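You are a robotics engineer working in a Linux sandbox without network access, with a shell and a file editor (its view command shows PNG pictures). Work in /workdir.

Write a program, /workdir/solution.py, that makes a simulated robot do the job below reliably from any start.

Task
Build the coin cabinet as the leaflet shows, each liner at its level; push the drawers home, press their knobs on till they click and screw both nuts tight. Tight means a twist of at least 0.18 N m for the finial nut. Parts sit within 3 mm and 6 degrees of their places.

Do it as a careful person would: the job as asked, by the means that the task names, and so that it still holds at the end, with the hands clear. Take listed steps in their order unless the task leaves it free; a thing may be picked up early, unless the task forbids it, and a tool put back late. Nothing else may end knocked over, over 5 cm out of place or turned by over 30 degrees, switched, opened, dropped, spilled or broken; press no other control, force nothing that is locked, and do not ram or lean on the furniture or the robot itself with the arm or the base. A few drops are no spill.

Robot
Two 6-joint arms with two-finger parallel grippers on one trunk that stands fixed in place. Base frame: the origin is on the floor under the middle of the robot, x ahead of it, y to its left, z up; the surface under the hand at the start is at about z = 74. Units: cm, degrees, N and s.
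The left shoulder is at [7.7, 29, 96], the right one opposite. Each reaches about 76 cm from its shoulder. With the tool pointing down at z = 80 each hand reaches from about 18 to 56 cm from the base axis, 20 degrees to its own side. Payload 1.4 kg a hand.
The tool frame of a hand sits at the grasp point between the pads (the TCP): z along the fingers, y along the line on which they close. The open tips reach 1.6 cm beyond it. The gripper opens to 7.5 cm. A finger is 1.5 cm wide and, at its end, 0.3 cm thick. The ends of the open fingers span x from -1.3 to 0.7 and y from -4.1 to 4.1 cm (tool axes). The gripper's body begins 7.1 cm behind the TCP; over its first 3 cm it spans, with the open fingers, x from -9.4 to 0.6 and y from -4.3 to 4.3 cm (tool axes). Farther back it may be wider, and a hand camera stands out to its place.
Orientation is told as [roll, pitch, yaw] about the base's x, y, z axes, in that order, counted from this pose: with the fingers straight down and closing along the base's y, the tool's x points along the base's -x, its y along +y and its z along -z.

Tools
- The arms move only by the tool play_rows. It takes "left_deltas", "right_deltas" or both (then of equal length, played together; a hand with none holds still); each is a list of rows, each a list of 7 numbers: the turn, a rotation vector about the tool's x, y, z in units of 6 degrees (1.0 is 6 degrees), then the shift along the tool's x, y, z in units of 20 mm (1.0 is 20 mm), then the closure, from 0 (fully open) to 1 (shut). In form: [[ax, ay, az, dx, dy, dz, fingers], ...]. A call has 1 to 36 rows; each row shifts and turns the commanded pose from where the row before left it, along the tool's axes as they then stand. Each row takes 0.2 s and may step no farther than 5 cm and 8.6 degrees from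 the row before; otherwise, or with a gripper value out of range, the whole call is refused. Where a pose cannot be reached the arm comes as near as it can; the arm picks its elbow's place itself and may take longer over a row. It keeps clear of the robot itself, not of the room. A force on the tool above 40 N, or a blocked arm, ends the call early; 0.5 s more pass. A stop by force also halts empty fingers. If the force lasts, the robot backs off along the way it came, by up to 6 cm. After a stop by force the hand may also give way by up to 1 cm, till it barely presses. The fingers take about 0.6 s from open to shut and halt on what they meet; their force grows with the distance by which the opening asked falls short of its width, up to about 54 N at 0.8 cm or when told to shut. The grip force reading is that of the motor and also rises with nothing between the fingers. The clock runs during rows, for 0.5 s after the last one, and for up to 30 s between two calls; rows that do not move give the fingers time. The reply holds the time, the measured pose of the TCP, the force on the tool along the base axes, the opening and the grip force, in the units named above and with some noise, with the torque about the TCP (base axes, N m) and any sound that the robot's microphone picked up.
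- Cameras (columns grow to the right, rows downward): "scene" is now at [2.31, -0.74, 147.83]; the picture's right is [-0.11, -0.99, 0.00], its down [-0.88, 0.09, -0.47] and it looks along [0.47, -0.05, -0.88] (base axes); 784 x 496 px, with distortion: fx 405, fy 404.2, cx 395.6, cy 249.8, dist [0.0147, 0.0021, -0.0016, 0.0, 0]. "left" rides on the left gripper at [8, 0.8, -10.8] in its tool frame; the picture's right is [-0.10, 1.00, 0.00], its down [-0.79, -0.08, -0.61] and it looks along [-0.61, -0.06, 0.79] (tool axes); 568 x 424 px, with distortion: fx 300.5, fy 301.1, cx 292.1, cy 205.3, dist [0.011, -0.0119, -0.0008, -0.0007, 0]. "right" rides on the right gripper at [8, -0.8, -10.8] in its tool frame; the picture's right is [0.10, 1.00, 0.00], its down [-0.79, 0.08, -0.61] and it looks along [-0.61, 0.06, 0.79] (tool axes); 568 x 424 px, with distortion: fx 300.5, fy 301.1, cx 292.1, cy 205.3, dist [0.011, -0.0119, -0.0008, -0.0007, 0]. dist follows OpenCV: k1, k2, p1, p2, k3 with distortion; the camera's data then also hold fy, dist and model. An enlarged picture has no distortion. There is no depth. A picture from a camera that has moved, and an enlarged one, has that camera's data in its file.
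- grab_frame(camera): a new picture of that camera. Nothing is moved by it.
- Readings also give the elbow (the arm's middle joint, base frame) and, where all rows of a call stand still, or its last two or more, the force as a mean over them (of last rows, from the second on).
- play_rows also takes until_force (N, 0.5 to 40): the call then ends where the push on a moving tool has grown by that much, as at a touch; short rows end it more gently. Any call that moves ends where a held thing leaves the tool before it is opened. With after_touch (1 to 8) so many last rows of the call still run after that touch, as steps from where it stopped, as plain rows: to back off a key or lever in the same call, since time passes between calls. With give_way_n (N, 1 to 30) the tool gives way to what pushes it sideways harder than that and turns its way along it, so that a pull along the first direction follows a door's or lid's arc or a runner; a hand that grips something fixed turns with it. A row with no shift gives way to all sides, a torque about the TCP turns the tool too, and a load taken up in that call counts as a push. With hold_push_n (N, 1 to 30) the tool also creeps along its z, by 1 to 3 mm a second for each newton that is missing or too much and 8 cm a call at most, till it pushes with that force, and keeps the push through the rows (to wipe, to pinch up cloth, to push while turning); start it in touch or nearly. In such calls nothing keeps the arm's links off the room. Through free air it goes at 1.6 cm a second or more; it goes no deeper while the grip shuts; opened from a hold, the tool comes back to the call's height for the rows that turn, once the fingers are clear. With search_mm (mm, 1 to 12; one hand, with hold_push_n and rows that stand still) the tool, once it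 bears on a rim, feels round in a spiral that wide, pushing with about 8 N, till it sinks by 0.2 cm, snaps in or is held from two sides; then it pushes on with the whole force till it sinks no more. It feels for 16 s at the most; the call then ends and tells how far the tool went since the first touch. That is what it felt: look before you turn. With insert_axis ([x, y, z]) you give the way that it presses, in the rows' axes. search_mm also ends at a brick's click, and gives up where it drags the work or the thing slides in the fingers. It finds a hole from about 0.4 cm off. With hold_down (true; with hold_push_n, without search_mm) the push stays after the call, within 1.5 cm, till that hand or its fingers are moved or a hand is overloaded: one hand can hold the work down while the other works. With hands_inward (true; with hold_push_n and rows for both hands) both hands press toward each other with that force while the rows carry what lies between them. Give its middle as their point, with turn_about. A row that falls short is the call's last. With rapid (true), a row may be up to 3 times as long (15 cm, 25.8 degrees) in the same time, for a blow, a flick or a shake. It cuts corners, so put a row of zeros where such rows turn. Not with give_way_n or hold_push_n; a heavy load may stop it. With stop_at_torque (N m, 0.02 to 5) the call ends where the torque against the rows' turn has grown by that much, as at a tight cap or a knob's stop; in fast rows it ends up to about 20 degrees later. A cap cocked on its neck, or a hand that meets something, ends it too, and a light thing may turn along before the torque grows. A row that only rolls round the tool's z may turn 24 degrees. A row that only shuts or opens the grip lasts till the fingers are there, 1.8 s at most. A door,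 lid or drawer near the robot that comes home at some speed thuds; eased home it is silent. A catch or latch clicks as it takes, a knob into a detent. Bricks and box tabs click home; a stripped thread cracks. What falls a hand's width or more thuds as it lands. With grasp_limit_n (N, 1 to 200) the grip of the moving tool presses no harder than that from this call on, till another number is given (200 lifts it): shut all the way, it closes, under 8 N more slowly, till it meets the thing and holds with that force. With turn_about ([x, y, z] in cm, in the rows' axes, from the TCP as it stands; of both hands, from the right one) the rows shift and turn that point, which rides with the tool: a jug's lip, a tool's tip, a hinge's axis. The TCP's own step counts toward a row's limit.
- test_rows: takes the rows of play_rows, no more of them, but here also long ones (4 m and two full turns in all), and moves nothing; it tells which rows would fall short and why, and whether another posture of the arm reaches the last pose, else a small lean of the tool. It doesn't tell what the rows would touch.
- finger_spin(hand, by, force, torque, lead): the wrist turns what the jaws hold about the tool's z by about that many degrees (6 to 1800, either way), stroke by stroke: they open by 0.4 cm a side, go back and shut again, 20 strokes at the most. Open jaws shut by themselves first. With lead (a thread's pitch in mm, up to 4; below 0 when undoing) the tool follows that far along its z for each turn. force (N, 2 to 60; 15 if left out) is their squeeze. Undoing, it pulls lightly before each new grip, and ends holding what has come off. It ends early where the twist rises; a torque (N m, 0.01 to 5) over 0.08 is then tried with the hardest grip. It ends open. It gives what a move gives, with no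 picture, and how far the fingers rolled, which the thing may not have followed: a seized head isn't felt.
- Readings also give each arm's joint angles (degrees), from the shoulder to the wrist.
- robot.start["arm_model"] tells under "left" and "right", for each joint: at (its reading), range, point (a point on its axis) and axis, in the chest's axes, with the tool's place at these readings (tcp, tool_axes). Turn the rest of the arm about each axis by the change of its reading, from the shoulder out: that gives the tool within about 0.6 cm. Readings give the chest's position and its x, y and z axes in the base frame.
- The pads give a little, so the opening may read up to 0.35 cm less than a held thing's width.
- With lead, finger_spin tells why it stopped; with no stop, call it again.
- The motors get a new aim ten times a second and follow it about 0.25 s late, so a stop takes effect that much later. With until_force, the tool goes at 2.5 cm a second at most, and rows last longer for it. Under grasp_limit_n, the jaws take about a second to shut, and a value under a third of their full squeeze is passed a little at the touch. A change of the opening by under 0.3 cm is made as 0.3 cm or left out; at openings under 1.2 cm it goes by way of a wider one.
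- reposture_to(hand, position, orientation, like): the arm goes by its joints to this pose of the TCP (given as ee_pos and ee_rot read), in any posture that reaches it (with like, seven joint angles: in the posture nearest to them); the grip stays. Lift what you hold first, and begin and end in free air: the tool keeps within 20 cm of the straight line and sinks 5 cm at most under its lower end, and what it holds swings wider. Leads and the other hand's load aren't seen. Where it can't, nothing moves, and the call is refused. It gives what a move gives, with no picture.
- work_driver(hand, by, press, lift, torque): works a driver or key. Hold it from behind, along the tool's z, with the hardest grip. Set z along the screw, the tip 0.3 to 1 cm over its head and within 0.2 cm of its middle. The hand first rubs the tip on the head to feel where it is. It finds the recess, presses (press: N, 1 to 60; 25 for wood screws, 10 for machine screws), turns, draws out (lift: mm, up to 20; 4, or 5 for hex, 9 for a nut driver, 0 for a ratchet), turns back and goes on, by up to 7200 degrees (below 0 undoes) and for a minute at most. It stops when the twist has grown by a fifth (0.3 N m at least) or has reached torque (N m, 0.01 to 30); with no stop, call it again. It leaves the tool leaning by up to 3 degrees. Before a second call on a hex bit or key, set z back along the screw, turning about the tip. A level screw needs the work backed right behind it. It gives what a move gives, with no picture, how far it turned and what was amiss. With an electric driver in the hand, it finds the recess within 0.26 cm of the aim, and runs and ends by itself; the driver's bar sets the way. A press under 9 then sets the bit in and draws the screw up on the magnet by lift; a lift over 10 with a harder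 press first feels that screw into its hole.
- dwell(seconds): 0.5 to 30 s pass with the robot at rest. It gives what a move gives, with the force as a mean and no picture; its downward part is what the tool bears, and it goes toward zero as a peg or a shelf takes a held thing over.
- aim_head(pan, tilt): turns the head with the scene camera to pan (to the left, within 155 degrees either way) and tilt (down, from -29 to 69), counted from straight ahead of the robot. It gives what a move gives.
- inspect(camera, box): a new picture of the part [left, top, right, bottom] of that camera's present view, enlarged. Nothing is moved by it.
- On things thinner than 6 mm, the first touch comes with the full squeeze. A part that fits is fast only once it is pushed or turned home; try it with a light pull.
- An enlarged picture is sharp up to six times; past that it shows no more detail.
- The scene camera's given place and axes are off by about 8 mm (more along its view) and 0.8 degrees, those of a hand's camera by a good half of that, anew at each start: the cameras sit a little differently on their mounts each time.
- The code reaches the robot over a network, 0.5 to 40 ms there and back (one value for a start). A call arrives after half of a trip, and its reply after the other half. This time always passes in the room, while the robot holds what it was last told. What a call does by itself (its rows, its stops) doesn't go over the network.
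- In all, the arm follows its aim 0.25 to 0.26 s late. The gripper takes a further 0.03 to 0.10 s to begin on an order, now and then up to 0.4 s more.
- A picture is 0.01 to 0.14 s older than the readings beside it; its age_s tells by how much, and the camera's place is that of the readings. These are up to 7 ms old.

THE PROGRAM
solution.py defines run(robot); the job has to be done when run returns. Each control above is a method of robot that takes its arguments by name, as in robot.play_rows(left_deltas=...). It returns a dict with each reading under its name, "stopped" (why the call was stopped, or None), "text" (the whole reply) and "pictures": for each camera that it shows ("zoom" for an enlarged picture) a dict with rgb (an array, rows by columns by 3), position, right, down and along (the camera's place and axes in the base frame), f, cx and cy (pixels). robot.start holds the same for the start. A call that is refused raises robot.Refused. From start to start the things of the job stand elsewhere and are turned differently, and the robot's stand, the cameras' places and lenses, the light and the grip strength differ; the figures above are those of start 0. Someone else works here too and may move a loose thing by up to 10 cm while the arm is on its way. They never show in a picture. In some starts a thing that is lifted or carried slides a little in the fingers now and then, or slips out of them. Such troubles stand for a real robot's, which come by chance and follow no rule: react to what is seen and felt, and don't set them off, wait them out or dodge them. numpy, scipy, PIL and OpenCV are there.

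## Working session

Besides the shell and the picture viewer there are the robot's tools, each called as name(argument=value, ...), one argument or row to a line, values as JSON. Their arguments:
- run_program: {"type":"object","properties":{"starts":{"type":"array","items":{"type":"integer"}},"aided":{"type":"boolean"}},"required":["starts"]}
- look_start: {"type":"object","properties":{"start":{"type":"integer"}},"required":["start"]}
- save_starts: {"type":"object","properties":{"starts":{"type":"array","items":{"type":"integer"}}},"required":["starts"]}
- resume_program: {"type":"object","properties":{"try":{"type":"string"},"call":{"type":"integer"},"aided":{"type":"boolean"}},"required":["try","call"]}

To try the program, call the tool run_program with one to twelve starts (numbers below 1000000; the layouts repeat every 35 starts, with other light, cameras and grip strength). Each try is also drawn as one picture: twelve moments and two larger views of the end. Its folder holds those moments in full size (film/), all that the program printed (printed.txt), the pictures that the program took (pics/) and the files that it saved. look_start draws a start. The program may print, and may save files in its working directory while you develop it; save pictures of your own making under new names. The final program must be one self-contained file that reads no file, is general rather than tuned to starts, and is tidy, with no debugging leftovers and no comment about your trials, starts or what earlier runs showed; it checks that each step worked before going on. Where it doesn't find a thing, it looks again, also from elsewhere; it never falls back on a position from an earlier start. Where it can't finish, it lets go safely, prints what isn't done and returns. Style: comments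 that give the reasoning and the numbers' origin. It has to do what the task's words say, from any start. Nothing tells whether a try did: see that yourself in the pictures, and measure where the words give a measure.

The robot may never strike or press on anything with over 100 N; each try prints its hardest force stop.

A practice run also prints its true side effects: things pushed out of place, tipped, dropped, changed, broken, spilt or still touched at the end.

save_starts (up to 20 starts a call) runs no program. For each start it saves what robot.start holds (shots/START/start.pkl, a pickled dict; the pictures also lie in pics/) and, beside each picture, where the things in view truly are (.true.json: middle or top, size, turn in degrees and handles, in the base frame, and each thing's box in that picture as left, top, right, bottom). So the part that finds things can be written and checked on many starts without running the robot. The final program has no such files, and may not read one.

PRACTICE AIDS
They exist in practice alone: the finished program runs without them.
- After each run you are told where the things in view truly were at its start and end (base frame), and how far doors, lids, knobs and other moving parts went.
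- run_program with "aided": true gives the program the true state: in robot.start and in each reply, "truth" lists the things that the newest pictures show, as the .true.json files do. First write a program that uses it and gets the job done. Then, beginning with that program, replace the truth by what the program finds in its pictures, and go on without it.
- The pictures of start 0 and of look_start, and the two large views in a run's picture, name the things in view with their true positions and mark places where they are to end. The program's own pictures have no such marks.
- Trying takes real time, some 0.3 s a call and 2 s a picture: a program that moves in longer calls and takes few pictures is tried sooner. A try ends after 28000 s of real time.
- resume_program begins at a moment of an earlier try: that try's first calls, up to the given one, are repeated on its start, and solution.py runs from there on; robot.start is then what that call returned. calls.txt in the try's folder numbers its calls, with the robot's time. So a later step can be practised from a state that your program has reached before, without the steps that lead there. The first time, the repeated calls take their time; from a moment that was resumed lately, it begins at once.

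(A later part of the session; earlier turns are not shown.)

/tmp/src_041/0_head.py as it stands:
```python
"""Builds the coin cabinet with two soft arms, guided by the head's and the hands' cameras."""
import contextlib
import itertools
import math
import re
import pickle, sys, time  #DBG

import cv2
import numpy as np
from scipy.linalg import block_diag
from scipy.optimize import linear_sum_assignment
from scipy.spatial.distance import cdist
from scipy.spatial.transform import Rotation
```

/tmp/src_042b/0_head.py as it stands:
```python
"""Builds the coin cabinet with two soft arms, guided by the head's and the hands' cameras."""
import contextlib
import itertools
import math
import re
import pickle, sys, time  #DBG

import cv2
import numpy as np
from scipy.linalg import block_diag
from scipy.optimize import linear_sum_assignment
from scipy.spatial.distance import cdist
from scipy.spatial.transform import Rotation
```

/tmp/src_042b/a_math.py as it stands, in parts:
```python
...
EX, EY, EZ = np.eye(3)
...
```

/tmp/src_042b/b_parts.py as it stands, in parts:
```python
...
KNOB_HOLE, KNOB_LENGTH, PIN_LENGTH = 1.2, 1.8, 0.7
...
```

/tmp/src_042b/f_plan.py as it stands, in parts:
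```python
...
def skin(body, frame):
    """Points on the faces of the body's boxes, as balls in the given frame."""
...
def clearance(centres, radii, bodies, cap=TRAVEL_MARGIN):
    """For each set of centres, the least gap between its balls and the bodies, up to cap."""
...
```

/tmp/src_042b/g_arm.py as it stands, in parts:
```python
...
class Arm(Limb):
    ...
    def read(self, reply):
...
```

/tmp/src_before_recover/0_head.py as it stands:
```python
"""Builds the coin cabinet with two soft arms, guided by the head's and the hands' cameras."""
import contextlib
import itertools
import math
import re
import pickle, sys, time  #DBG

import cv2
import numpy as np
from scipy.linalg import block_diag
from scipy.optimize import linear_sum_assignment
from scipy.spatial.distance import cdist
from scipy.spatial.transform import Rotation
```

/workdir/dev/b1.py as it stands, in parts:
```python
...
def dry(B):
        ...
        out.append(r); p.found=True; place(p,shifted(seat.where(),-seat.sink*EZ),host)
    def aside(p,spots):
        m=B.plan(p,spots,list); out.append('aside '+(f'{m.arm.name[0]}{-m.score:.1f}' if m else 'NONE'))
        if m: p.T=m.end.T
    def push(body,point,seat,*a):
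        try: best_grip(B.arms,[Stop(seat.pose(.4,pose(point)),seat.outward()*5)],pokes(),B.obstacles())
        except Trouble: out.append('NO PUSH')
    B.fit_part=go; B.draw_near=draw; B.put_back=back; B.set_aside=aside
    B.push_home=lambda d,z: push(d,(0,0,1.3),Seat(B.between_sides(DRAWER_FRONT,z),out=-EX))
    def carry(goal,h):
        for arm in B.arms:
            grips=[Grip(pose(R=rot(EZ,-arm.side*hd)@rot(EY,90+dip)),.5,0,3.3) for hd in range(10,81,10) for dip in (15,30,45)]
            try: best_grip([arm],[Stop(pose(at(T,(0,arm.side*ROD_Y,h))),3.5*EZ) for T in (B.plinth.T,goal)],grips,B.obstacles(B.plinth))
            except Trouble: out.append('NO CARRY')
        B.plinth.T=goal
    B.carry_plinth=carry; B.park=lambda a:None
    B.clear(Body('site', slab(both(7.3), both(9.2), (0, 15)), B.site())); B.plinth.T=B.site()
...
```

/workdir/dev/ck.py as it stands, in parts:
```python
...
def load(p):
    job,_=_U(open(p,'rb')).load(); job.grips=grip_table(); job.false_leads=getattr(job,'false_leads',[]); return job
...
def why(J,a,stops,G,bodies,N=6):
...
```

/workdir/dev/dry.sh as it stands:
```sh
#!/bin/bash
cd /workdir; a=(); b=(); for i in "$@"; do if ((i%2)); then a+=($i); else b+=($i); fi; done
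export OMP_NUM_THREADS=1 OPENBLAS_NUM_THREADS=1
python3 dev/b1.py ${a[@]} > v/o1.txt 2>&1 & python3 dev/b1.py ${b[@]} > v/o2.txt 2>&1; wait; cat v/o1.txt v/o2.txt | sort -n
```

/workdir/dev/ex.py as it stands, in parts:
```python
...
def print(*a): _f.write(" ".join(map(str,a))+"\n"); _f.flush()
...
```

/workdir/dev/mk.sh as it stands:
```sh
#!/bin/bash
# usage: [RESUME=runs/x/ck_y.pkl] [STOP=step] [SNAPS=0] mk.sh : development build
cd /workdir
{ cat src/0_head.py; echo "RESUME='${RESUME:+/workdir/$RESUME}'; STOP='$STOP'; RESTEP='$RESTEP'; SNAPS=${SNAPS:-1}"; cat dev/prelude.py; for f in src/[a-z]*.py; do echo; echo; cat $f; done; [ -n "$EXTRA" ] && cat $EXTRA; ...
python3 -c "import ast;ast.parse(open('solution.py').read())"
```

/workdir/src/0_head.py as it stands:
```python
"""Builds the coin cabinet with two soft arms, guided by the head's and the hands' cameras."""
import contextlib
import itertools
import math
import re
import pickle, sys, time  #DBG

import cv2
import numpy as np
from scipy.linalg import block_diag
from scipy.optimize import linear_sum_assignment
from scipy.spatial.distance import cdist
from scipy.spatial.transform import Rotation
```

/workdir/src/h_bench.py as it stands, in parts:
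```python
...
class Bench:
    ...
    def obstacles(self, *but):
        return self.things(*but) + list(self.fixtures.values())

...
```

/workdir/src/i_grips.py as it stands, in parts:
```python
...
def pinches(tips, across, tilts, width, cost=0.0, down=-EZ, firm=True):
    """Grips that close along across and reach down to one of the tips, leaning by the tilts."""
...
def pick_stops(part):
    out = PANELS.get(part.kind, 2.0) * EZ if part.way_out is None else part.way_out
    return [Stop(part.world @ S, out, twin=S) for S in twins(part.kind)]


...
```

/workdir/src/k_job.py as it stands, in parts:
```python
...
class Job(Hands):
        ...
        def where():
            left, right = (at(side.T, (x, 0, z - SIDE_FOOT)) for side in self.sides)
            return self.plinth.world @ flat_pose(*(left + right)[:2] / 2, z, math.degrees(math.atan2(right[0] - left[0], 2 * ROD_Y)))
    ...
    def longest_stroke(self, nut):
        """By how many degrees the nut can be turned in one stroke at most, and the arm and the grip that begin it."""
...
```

```bash
cd /workdir; cat > dev/world.py <<'E'
exec(open('/workdir/dev/ck.py').read())
def log(*a): pass
def world(i):
    run=sorted(glob.glob(f'/workdir/runs/*_start{i}/ck_plinth.pkl'))[-1]
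    B=load(run)
    for a in B.arms: a.taboos=[]; a.heard=''
    return B
E
sed -i 's/B.push_home=lambda d,z:/B.push_home=lambda d,z,click=False:/' dev/b1.py; time dev/dry.sh 1 2 3 4 6 7 8 10
```

```text
                                                               ~~~^^^
                                                               ~~~^^^
                                   ~~~~~~~~~~~~~~~~^^^^^^^^^^^^^^
                                   ~~~~~~~~~~~~~~~~^^^^^^^^^^^^^^
                              ^^^^^^^^^^^^^^^^^^^^
                              ^^^^^^^^^^^^^^^^^^^^
         ~^^
         ~^^
    (f'screw {i + 1}', lambda i=i: self.screw_tight(self.nuts[i]))]
    (f'screw {i + 1}', lambda i=i: self.screw_tight(self.nuts[i]))]
    arm.open_to(opening)
    arm.open_to(opening)
    self.close_on(arm, nut, grip, lambda: hold(0), 20)
    self.close_on(arm, nut, grip, lambda: hold(0), 20)
    self.play([self.aim], **options)
    self.play([self.aim], **options)
    stopped, done = self.heed(self.robot.play_rows(**{self.name + '_deltas': self.rows(aims[:36])}, **options)), 36
    stopped, done = self.heed(self.robot.play_rows(**{self.name + '_deltas': self.rows(aims[:36])}, **options)), 36
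    t=time.time(); B=world(i); print(i,B.between[:2,3].round(),dry(B),'%.0fs'%(time.time()-t),flush=True)
    t=time.time(); B=world(i); print(i,B.between[:2,3].round(),dry(B),'%.0fs'%(time.time()-t),flush=True)
    try: s()
    try: s()
    ~~~~~~~~~^^^^^^^^^^^^^^^^^^^^^^^
    ~~~~~~~~~^^^^^^^^^^^^^^^^^^^^^^^
    ~~~~~~~~~~~^^^^^^^^^
    ~~~~~~~~~~~^^^^^^^^^
    ~~~~~~~~~~~~~^^^^^^^^^^^^^^^^^^^^^^^^^^^^^^^^^^^^^
    ~~~~~~~~~~~~~^^^^^^^^^^^^^^^^^^^^^^^^^^^^^^^^^^^^^
  File "/workdir/dev/b1.py", line 58, in dry
  File "/workdir/dev/b1.py", line 58, in dry
  File "/workdir/dev/b1.py", line 68, in <module>
  File "/workdir/dev/b1.py", line 68, in <module>
  File "/workdir/src/g_arm.py", line 114, in play
  File "/workdir/src/g_arm.py", line 114, in play
  File "/workdir/src/g_arm.py", line 202, in open_to
  File "/workdir/src/g_arm.py", line 202, in open_to
  File "/workdir/src/j_hands.py", line 125, in close_on
  File "/workdir/src/j_hands.py", line 125, in close_on
  File "/workdir/src/k_job.py", line 266, in screw_tight
  File "/workdir/src/k_job.py", line 266, in screw_tight
  File "/workdir/src/k_job.py", line 360, in <lambda>
  File "/workdir/src/k_job.py", line 360, in <lambda>
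AttributeError: type object '_R' has no attribute 'play_rows'
AttributeError: type object '_R' has no attribute 'play_rows'
Traceback (most recent call last):
Traceback (most recent call last):
real	0m25.040s
user	0m44.530s
sys	0m1.144s
```

```bash
cd /workdir; dev/pa <<'E'
@@ dev/b1.py
<<<<
    B.carry_plinth=carry; B.park=lambda a:None
====
    B.carry_plinth=carry; B.park=lambda a:None
    B.screw_tight=lambda n: out.append('span%d'%B.longest_stroke(n)[0]); B.check_drawers=lambda:None
>>>>
E
sed -i 's/sort -n$/sort -n | grep -v "^ " | tail -40/' dev/dry.sh; time dev/dry.sh 1 2 3 4 6 7 8 10
```

```text
1 [49. -1.] L:l0.5 R:r0.3 B:l0.9 G:r0.4'' D:l0.9 R:r3.8'>l0.1 D:l0.6 B:r3.8>l0.3 D:l0.3 O:r3.9>l0.1 D:l0.4 K:r0.5' NO PUSH K:r0.6 NO PUSH K:r2.1 NO PUSH K:r2.6 NO PUSH T:r0.2 N:r0.5 span234 N:r0.5 span150 B:r0.6 22s
2 [34. 14.] L:l2.3 R:l0.2' B:l0.3' G:l0.1 D:l4.0>l1.0 R:l0.2' D:l0.5 B:l0.2 D:l0.6 aside l1.4 O:r4.6>l0.2 D:l0.3 K:l2.0 NO PUSH K:r1.3 NO PUSH K:r0.7 NO PUSH K:r0.7 NO PUSH T:l0.2 N:r0.5 span234 N:l0.5 span234 B:r0.9 28s
3 [43. -2.] L:l0.6 R:r0.5 B:l1.2 G:r0.2 D:l0.9 R:l1.8 D:l1.1 B:r3.3>l0.1 D:l0.3 O:r3.3>l0.1 D:l0.4 K:r0.5 NO PUSH K:r5.7>r0.9 NO PUSH K:r6.1>l0.9 NO PUSH K:NONE NO PUSH T:r0.1 N:r0.4 span216 N:r0.5 span144 B:r1.4 30s
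4 [43. 14.] aside r0.7 L:l3.2>l0.2 R:l0.2 B:l0.2' G:r3.3>l0.1 D:l2.2 R:r3.4>l0.1 D:l1.0 B:l2.9 D:l0.4 O:r3.7>l0.2 D:l0.3 K:r1.6' NO PUSH K:r0.7 NO PUSH K:r0.7 NO PUSH K:r6.5>r0.9 NO PUSH T:r0.2 N:r0.7 span228 N:l0.6 span228 B:r0.9 22s
6 [43. 10.] L:l1.5 R:l0.3 B:l0.2 G:r1.3' D:l1.0 R:l0.2 D:l2.1 B:l1.8 D:l0.3 O:l0.3 D:l0.3 K:r1.6 NO PUSH K:r1.0' NO PUSH K:r2.3 NO PUSH K:r6.4>r0.9 NO PUSH T:r0.2 N:r0.5 span174 N:r0.7 span228 B:r1.1 22s
7 [43.  3.] L:l0.8 R:l1.6 B:l0.5 G:r0.3' D:l0.9 R:l0.2 D:l1.6 B:r3.3>l0.1 D:l0.3 O:l0.4 D:l0.4 K:r1.9 NO PUSH K:r0.6 NO PUSH K:r5.6>l0.9 NO PUSH K:r5.9>l1.0 NO PUSH T:r0.2 N:r0.4 span150 N:r0.5 span198 B:r1.3 25s
8 [43.  4.] L:l0.5 R:l2.2' B:l0.3 G:r0.3 D:l0.9 R:l0.2 D:l1.5 B:r3.3>l0.1 D:l0.3 O:l0.4 D:l0.4 K:r1.8 NO PUSH K:r1.7 NO PUSH K:r0.6 NO PUSH K:r0.6 NO PUSH T:r0.1 N:r0.4 span192 N:r0.5 span234 B:r0.9 10s
10 [44.  9.] aside r0.7 L:l1.8 R:l0.4' B:l0.4 G:r0.6 D:l1.0 R:r3.4>l0.1 D:l1.8 B:l3.1 D:l0.3 O:l0.3 D:l0.4 K:r0.6' NO PUSH K:r1.2 NO PUSH K:r2.0' NO PUSH K:r2.2 NO PUSH T:r0.2 N:r0.3 span156 N:r6.0>l0.4 span216 B:r0.6 18s
real	1m41.537s
user	2m54.792s
sys	0m3.616s
```

```bash
cd /workdir; dev/pa <<'E'
@@ dev/b1.py
<<<<
push(d,(0,0,1.3),
====
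push(d,(-KNOB_LENGTH*click,0,KNOB_HOLE),
>>>>
E
cat > /tmp/t.py <<'E'
exec(open('/workdir/dev/ck.py').read())
J=load('runs/042_start3/ck_knob_4.pkl')
for a in J.arms: a.taboos=[]
p=next(k for k in J.knobs if k.parent is None); print(p.T[:3,3],p.T[:3,2],J.trays['right tray'].T[:3,3])
for a in J.arms: why(J,a,pick_stops(p),J.grips['knob'],J.obstacles(p),8)
E
python3 /tmp/t.py
```

```text
[ 24.06 -41.94  74.76] [-0.37 -0.92 -0.09] [ 42.6  -30.37  73.99]
left joints ok 9 -0.7 room ok 0 -inf
   -1.4 g34 z [ 0.21 -0.95 -0.22] x [-0.96 -0.25  0.16] trunk -4.07 [-71.  99.  33. -29.  -7. -97.] {'right tray': -1.59, 'table': -3.37, 'plate': -4.96, 'mast': -1.72}
   -0.7 g32 z [ 0.37 -0.9  -0.24] x [-0.9  -0.41  0.12] trunk -4.03 [-74.  95.  40. -30.   6. -98.] {'right tray': -1.64, 'table': -2.85, 'plate': -5.22, 'mast': -2.79}
   -1.5 g34 z [ 0.16 -0.92 -0.35] x [-0.89 -0.29  0.35] trunk -5.18 [ -70.   96.   33.  -17.  -10. -108.] {'right tray': -1.68, 'table': -3.37, 'plate': -5.72, 'mast': -1.6}
   -1.7 g26 z [ 0.52 -0.71 -0.47] x [-0.74 -0.66  0.17] trunk -5.66 [ -78.   92.   31.   -1.   20. -113.] {'right tray': -0.3, 'table': -0.83, 'plate': -5.78, 'mast': -4.56}
   -0.8 g32 z [ 0.32 -0.86 -0.41] x [-0.85 -0.45  0.29] trunk -5.83 [ -73.   91.   39.  -15.    2. -109.] {'right tray': -1.7, 'table': -2.34, 'plate': -5.78, 'mast': -2.52}
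   -1.1 g35 z [ 0.16 -0.92 -0.35] x [ 0.89  0.29 -0.35] trunk -2.89 [-78.  90.  36. -15.  -2.  69.] {'right tray': -1.12, 'table': -0.76, 'plate': -5.89, 'mast': -4.34}
   -1.7 g32 z [ 0.39 -0.92 -0.06] x [-0.92 -0.39 -0.07] trunk 0.04 [-74. 104.  31. -40.   6. -86.] {'right tray': -1.58, 'table': -3.69, 'plate': -6.28, 'mast': -2.81}
   -0.9 g35 z [ 0.21 -0.95 -0.22] x [ 0.96  0.25 -0.16] trunk -4.77 [-79.  95.  38. -30.   1.  81.] {'right tray': -1.39, 'table': -2.07, 'plate': -7.93, 'mast': -4.77}
right joints ok 187 -0.0 room ok 0 -inf
   -0.1 g26 z [ 0.05 -0.48 -0.88] x [-0.46 -0.79  0.41] trunk -0.05 [ -1.  22. 155.  -1. -29. -68.] {'right tray': 0.12, 'table': 0.1}
   -0.0 g5 z [-0.06 -0.16 -0.98] x [ 0.37  0.91 -0.17] trunk 0.02 [-37.  16. 145.  17. -10.  73.] {'right tray': -0.07, 'table': -0.01}
   -0.0 g27 z [-0.36 -0.31 -0.88] x [ 0.22  0.89 -0.41] trunk 1.30 [-24.  25. 131.  37. -26.  85.] {'right tray': -0.1}
   -0.3 g33 z [-0.24 -0.6  -0.77] x [ 0.29  0.71 -0.64] trunk -0.12 [-12.  20. 144.  24. -40. 101.] {'right tray': -0.07}
   -0.0 g31 z [-0.2   0.17 -0.96] x [-0.9   0.34  0.25] trunk 1.30 [-31.  36. 118.  42.   2. -12.] {'right tray': -0.12}
   -0.0 g25 z [-0.06 -0.16 -0.98] x [ 0.37  0.91 -0.17] trunk -0.13 [-36.  14. 145.  18. -10.  74.] {'right tray': -0.03}
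   -0.0 g24 z [-0.06 -0.16 -0.98] x [-0.37 -0.91  0.17] trunk 0.79 [-14.  18. 146.  17. -10. -84.] {'right tray': -0.15}
   -0.0 g25 z [-0.29 -0.07 -0.95] x [ 0.31  0.94 -0.17] trunk 1.30 [-33.  26. 129.  37. -14.  76.] {'right tray': -0.17, 'table': 0.12}
```

```bash
cd /workdir; cat > /tmp/t.py <<'E'
exec(open('/workdir/dev/ck.py').read())
J=load('runs/042_start3/ck_knob_4.pkl')
for a in J.arms: a.taboos=[]
p=next(k for k in J.knobs if k.parent is None)
G=J.grips['knob']; E=[g for g in G if g.width==2.5]; print(len(G),len(E))
why(J,J.right,pick_stops(p),E,J.obstacles(p),8)
print(clearance(skin(p,np.eye(4))[None,:,:3],np.zeros(len(skin(p,np.eye(4)))),[J.trays['right tray']]))
J0=load('runs/042_start3/ck_plinth.pkl'); print([(k.T[:3,3],k.T[:3,2]) for k in J0.knobs])
E
python3 /tmp/t.py
```

```text
36 4
right joints ok 12 -0.0 room ok 0 -inf
   -0.0 g3 z [-0.2   0.17 -0.96] x [-0.9   0.34  0.25] trunk 1.30 [-31.  36. 118.  42.   2. -12.] {'right tray': -0.12}
   -0.0 g1 z [-0.2   0.17 -0.96] x [-0.9   0.34  0.25] trunk 1.30 [-31.  36. 118.  41.   2. -12.] {'right tray': -0.32, 'table': -0.25}
   -0.0 g3 z [-0.43  0.26 -0.87] x [-0.82  0.29  0.49] trunk 1.30 [-30.  50. 101.  60.  -0. -11.] {'right tray': -0.37, 'table': 0.02}
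   -0.0 g3 z [ 0.04  0.08 -1.  ] x [-0.93  0.38 -0.01] trunk -0.54 [-33.  23. 134.  25.   4. -13.] {'right tray': -0.11, 'plate': -0.51}
   -0.0 g1 z [-0.43  0.26 -0.87] x [-0.82  0.29  0.49] trunk 1.30 [-30.  50. 102.  59.  -0. -11.] {'right tray': -0.59, 'table': -0.39}
   -0.0 g1 z [ 0.04  0.08 -1.  ] x [-0.93  0.38 -0.01] trunk -1.01 [-33.  24. 134.  23.   4. -13.] {'right tray': -0.31, 'table': -0.08, 'plate': -0.98}
   -1.3 g3 z [-0.63  0.32 -0.71] x [-0.68  0.21  0.7 ] trunk 1.30 [-28.  64.  84.  77.  -2.  -9.] {'right tray': -1.45, 'table': -1.51}
   -1.0 g1 z [-0.63  0.32 -0.71] x [-0.68  0.21  0.7 ] trunk 1.30 [-28.  64.  85.  76.  -2.  -9.] {'right tray': -1.7, 'table': -1.84}
[0.42]
[(array([ 24.06, -41.32,  75.02]), array([-0.37, -0.93, -0.04])), (array([ 37.64, -44.39,  75.69]), array([-0.56, -0.83, -0.06])), (array([ 34.07, -40.91,  75.66]), array([ 0.99, -0.16, -0.  ])), (array([ 28.36, -43.18,  75.63]), array([0.01, 0.  , 1.  ]))]
```

```bash
cd /workdir; dev/pa <<'E'
@@ i_
<<<<
        + pinches([(x, 0, 0.55) for x in (-0.62, -0.15)], EZ, (0,), 2.5, 2, -EX, False)
====
        + pinches([(-0.62, 0, 0.55)] + [(-0.15, y, 0.55) for y in (-0.4, 0, 0.4)], EZ, (0,), 2.5, 2, -EX, False)
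>>>>
<<<<
        checked[i, j] = np.where(room > 0.05, score[i, j] - 2 * np.exp(-room / 0.25), -np.inf)
====
        # As a last resort a finger may brush against something.
        least = np.where([grips[k].firm for k in j], 0.05, -0.2)
        checked[i, j] = np.where(room > least, score[i, j] - 2 * np.exp(-np.maximum(room, least) / 0.25), -np.inf)
>>>>
E
time dev/dry.sh 3 4; dev/mk.sh
```

```text
3 [43. -2.] L:l0.6 R:r0.5 B:l1.2 G:r0.2 D:l0.9 R:l1.8 D:l1.1 B:r3.3>l0.1 D:l0.3 O:r3.3>l0.1 D:l0.4 K:r0.5 K:r5.7>r0.9 K:r6.1>l0.9 K:r7.5>l0.9 T:r0.1 N:r0.4 span216 N:r0.5 span144 B:r1.4 40s
4 [43. 14.] aside r0.7 L:l3.2>l0.2 R:l0.2 B:l0.2' G:r3.3>l0.1 D:l2.2 R:r3.4>l0.1 D:l1.0 B:l2.9 D:l0.4 O:r3.7>l0.2 D:l0.3 K:r1.6' K:r0.7 K:r0.7 K:r6.5>r0.9 T:r0.2 N:r0.7 span228 N:l0.6 span228 B:r0.9 27s
real	0m40.791s
user	1m6.046s
sys	0m2.358s
```

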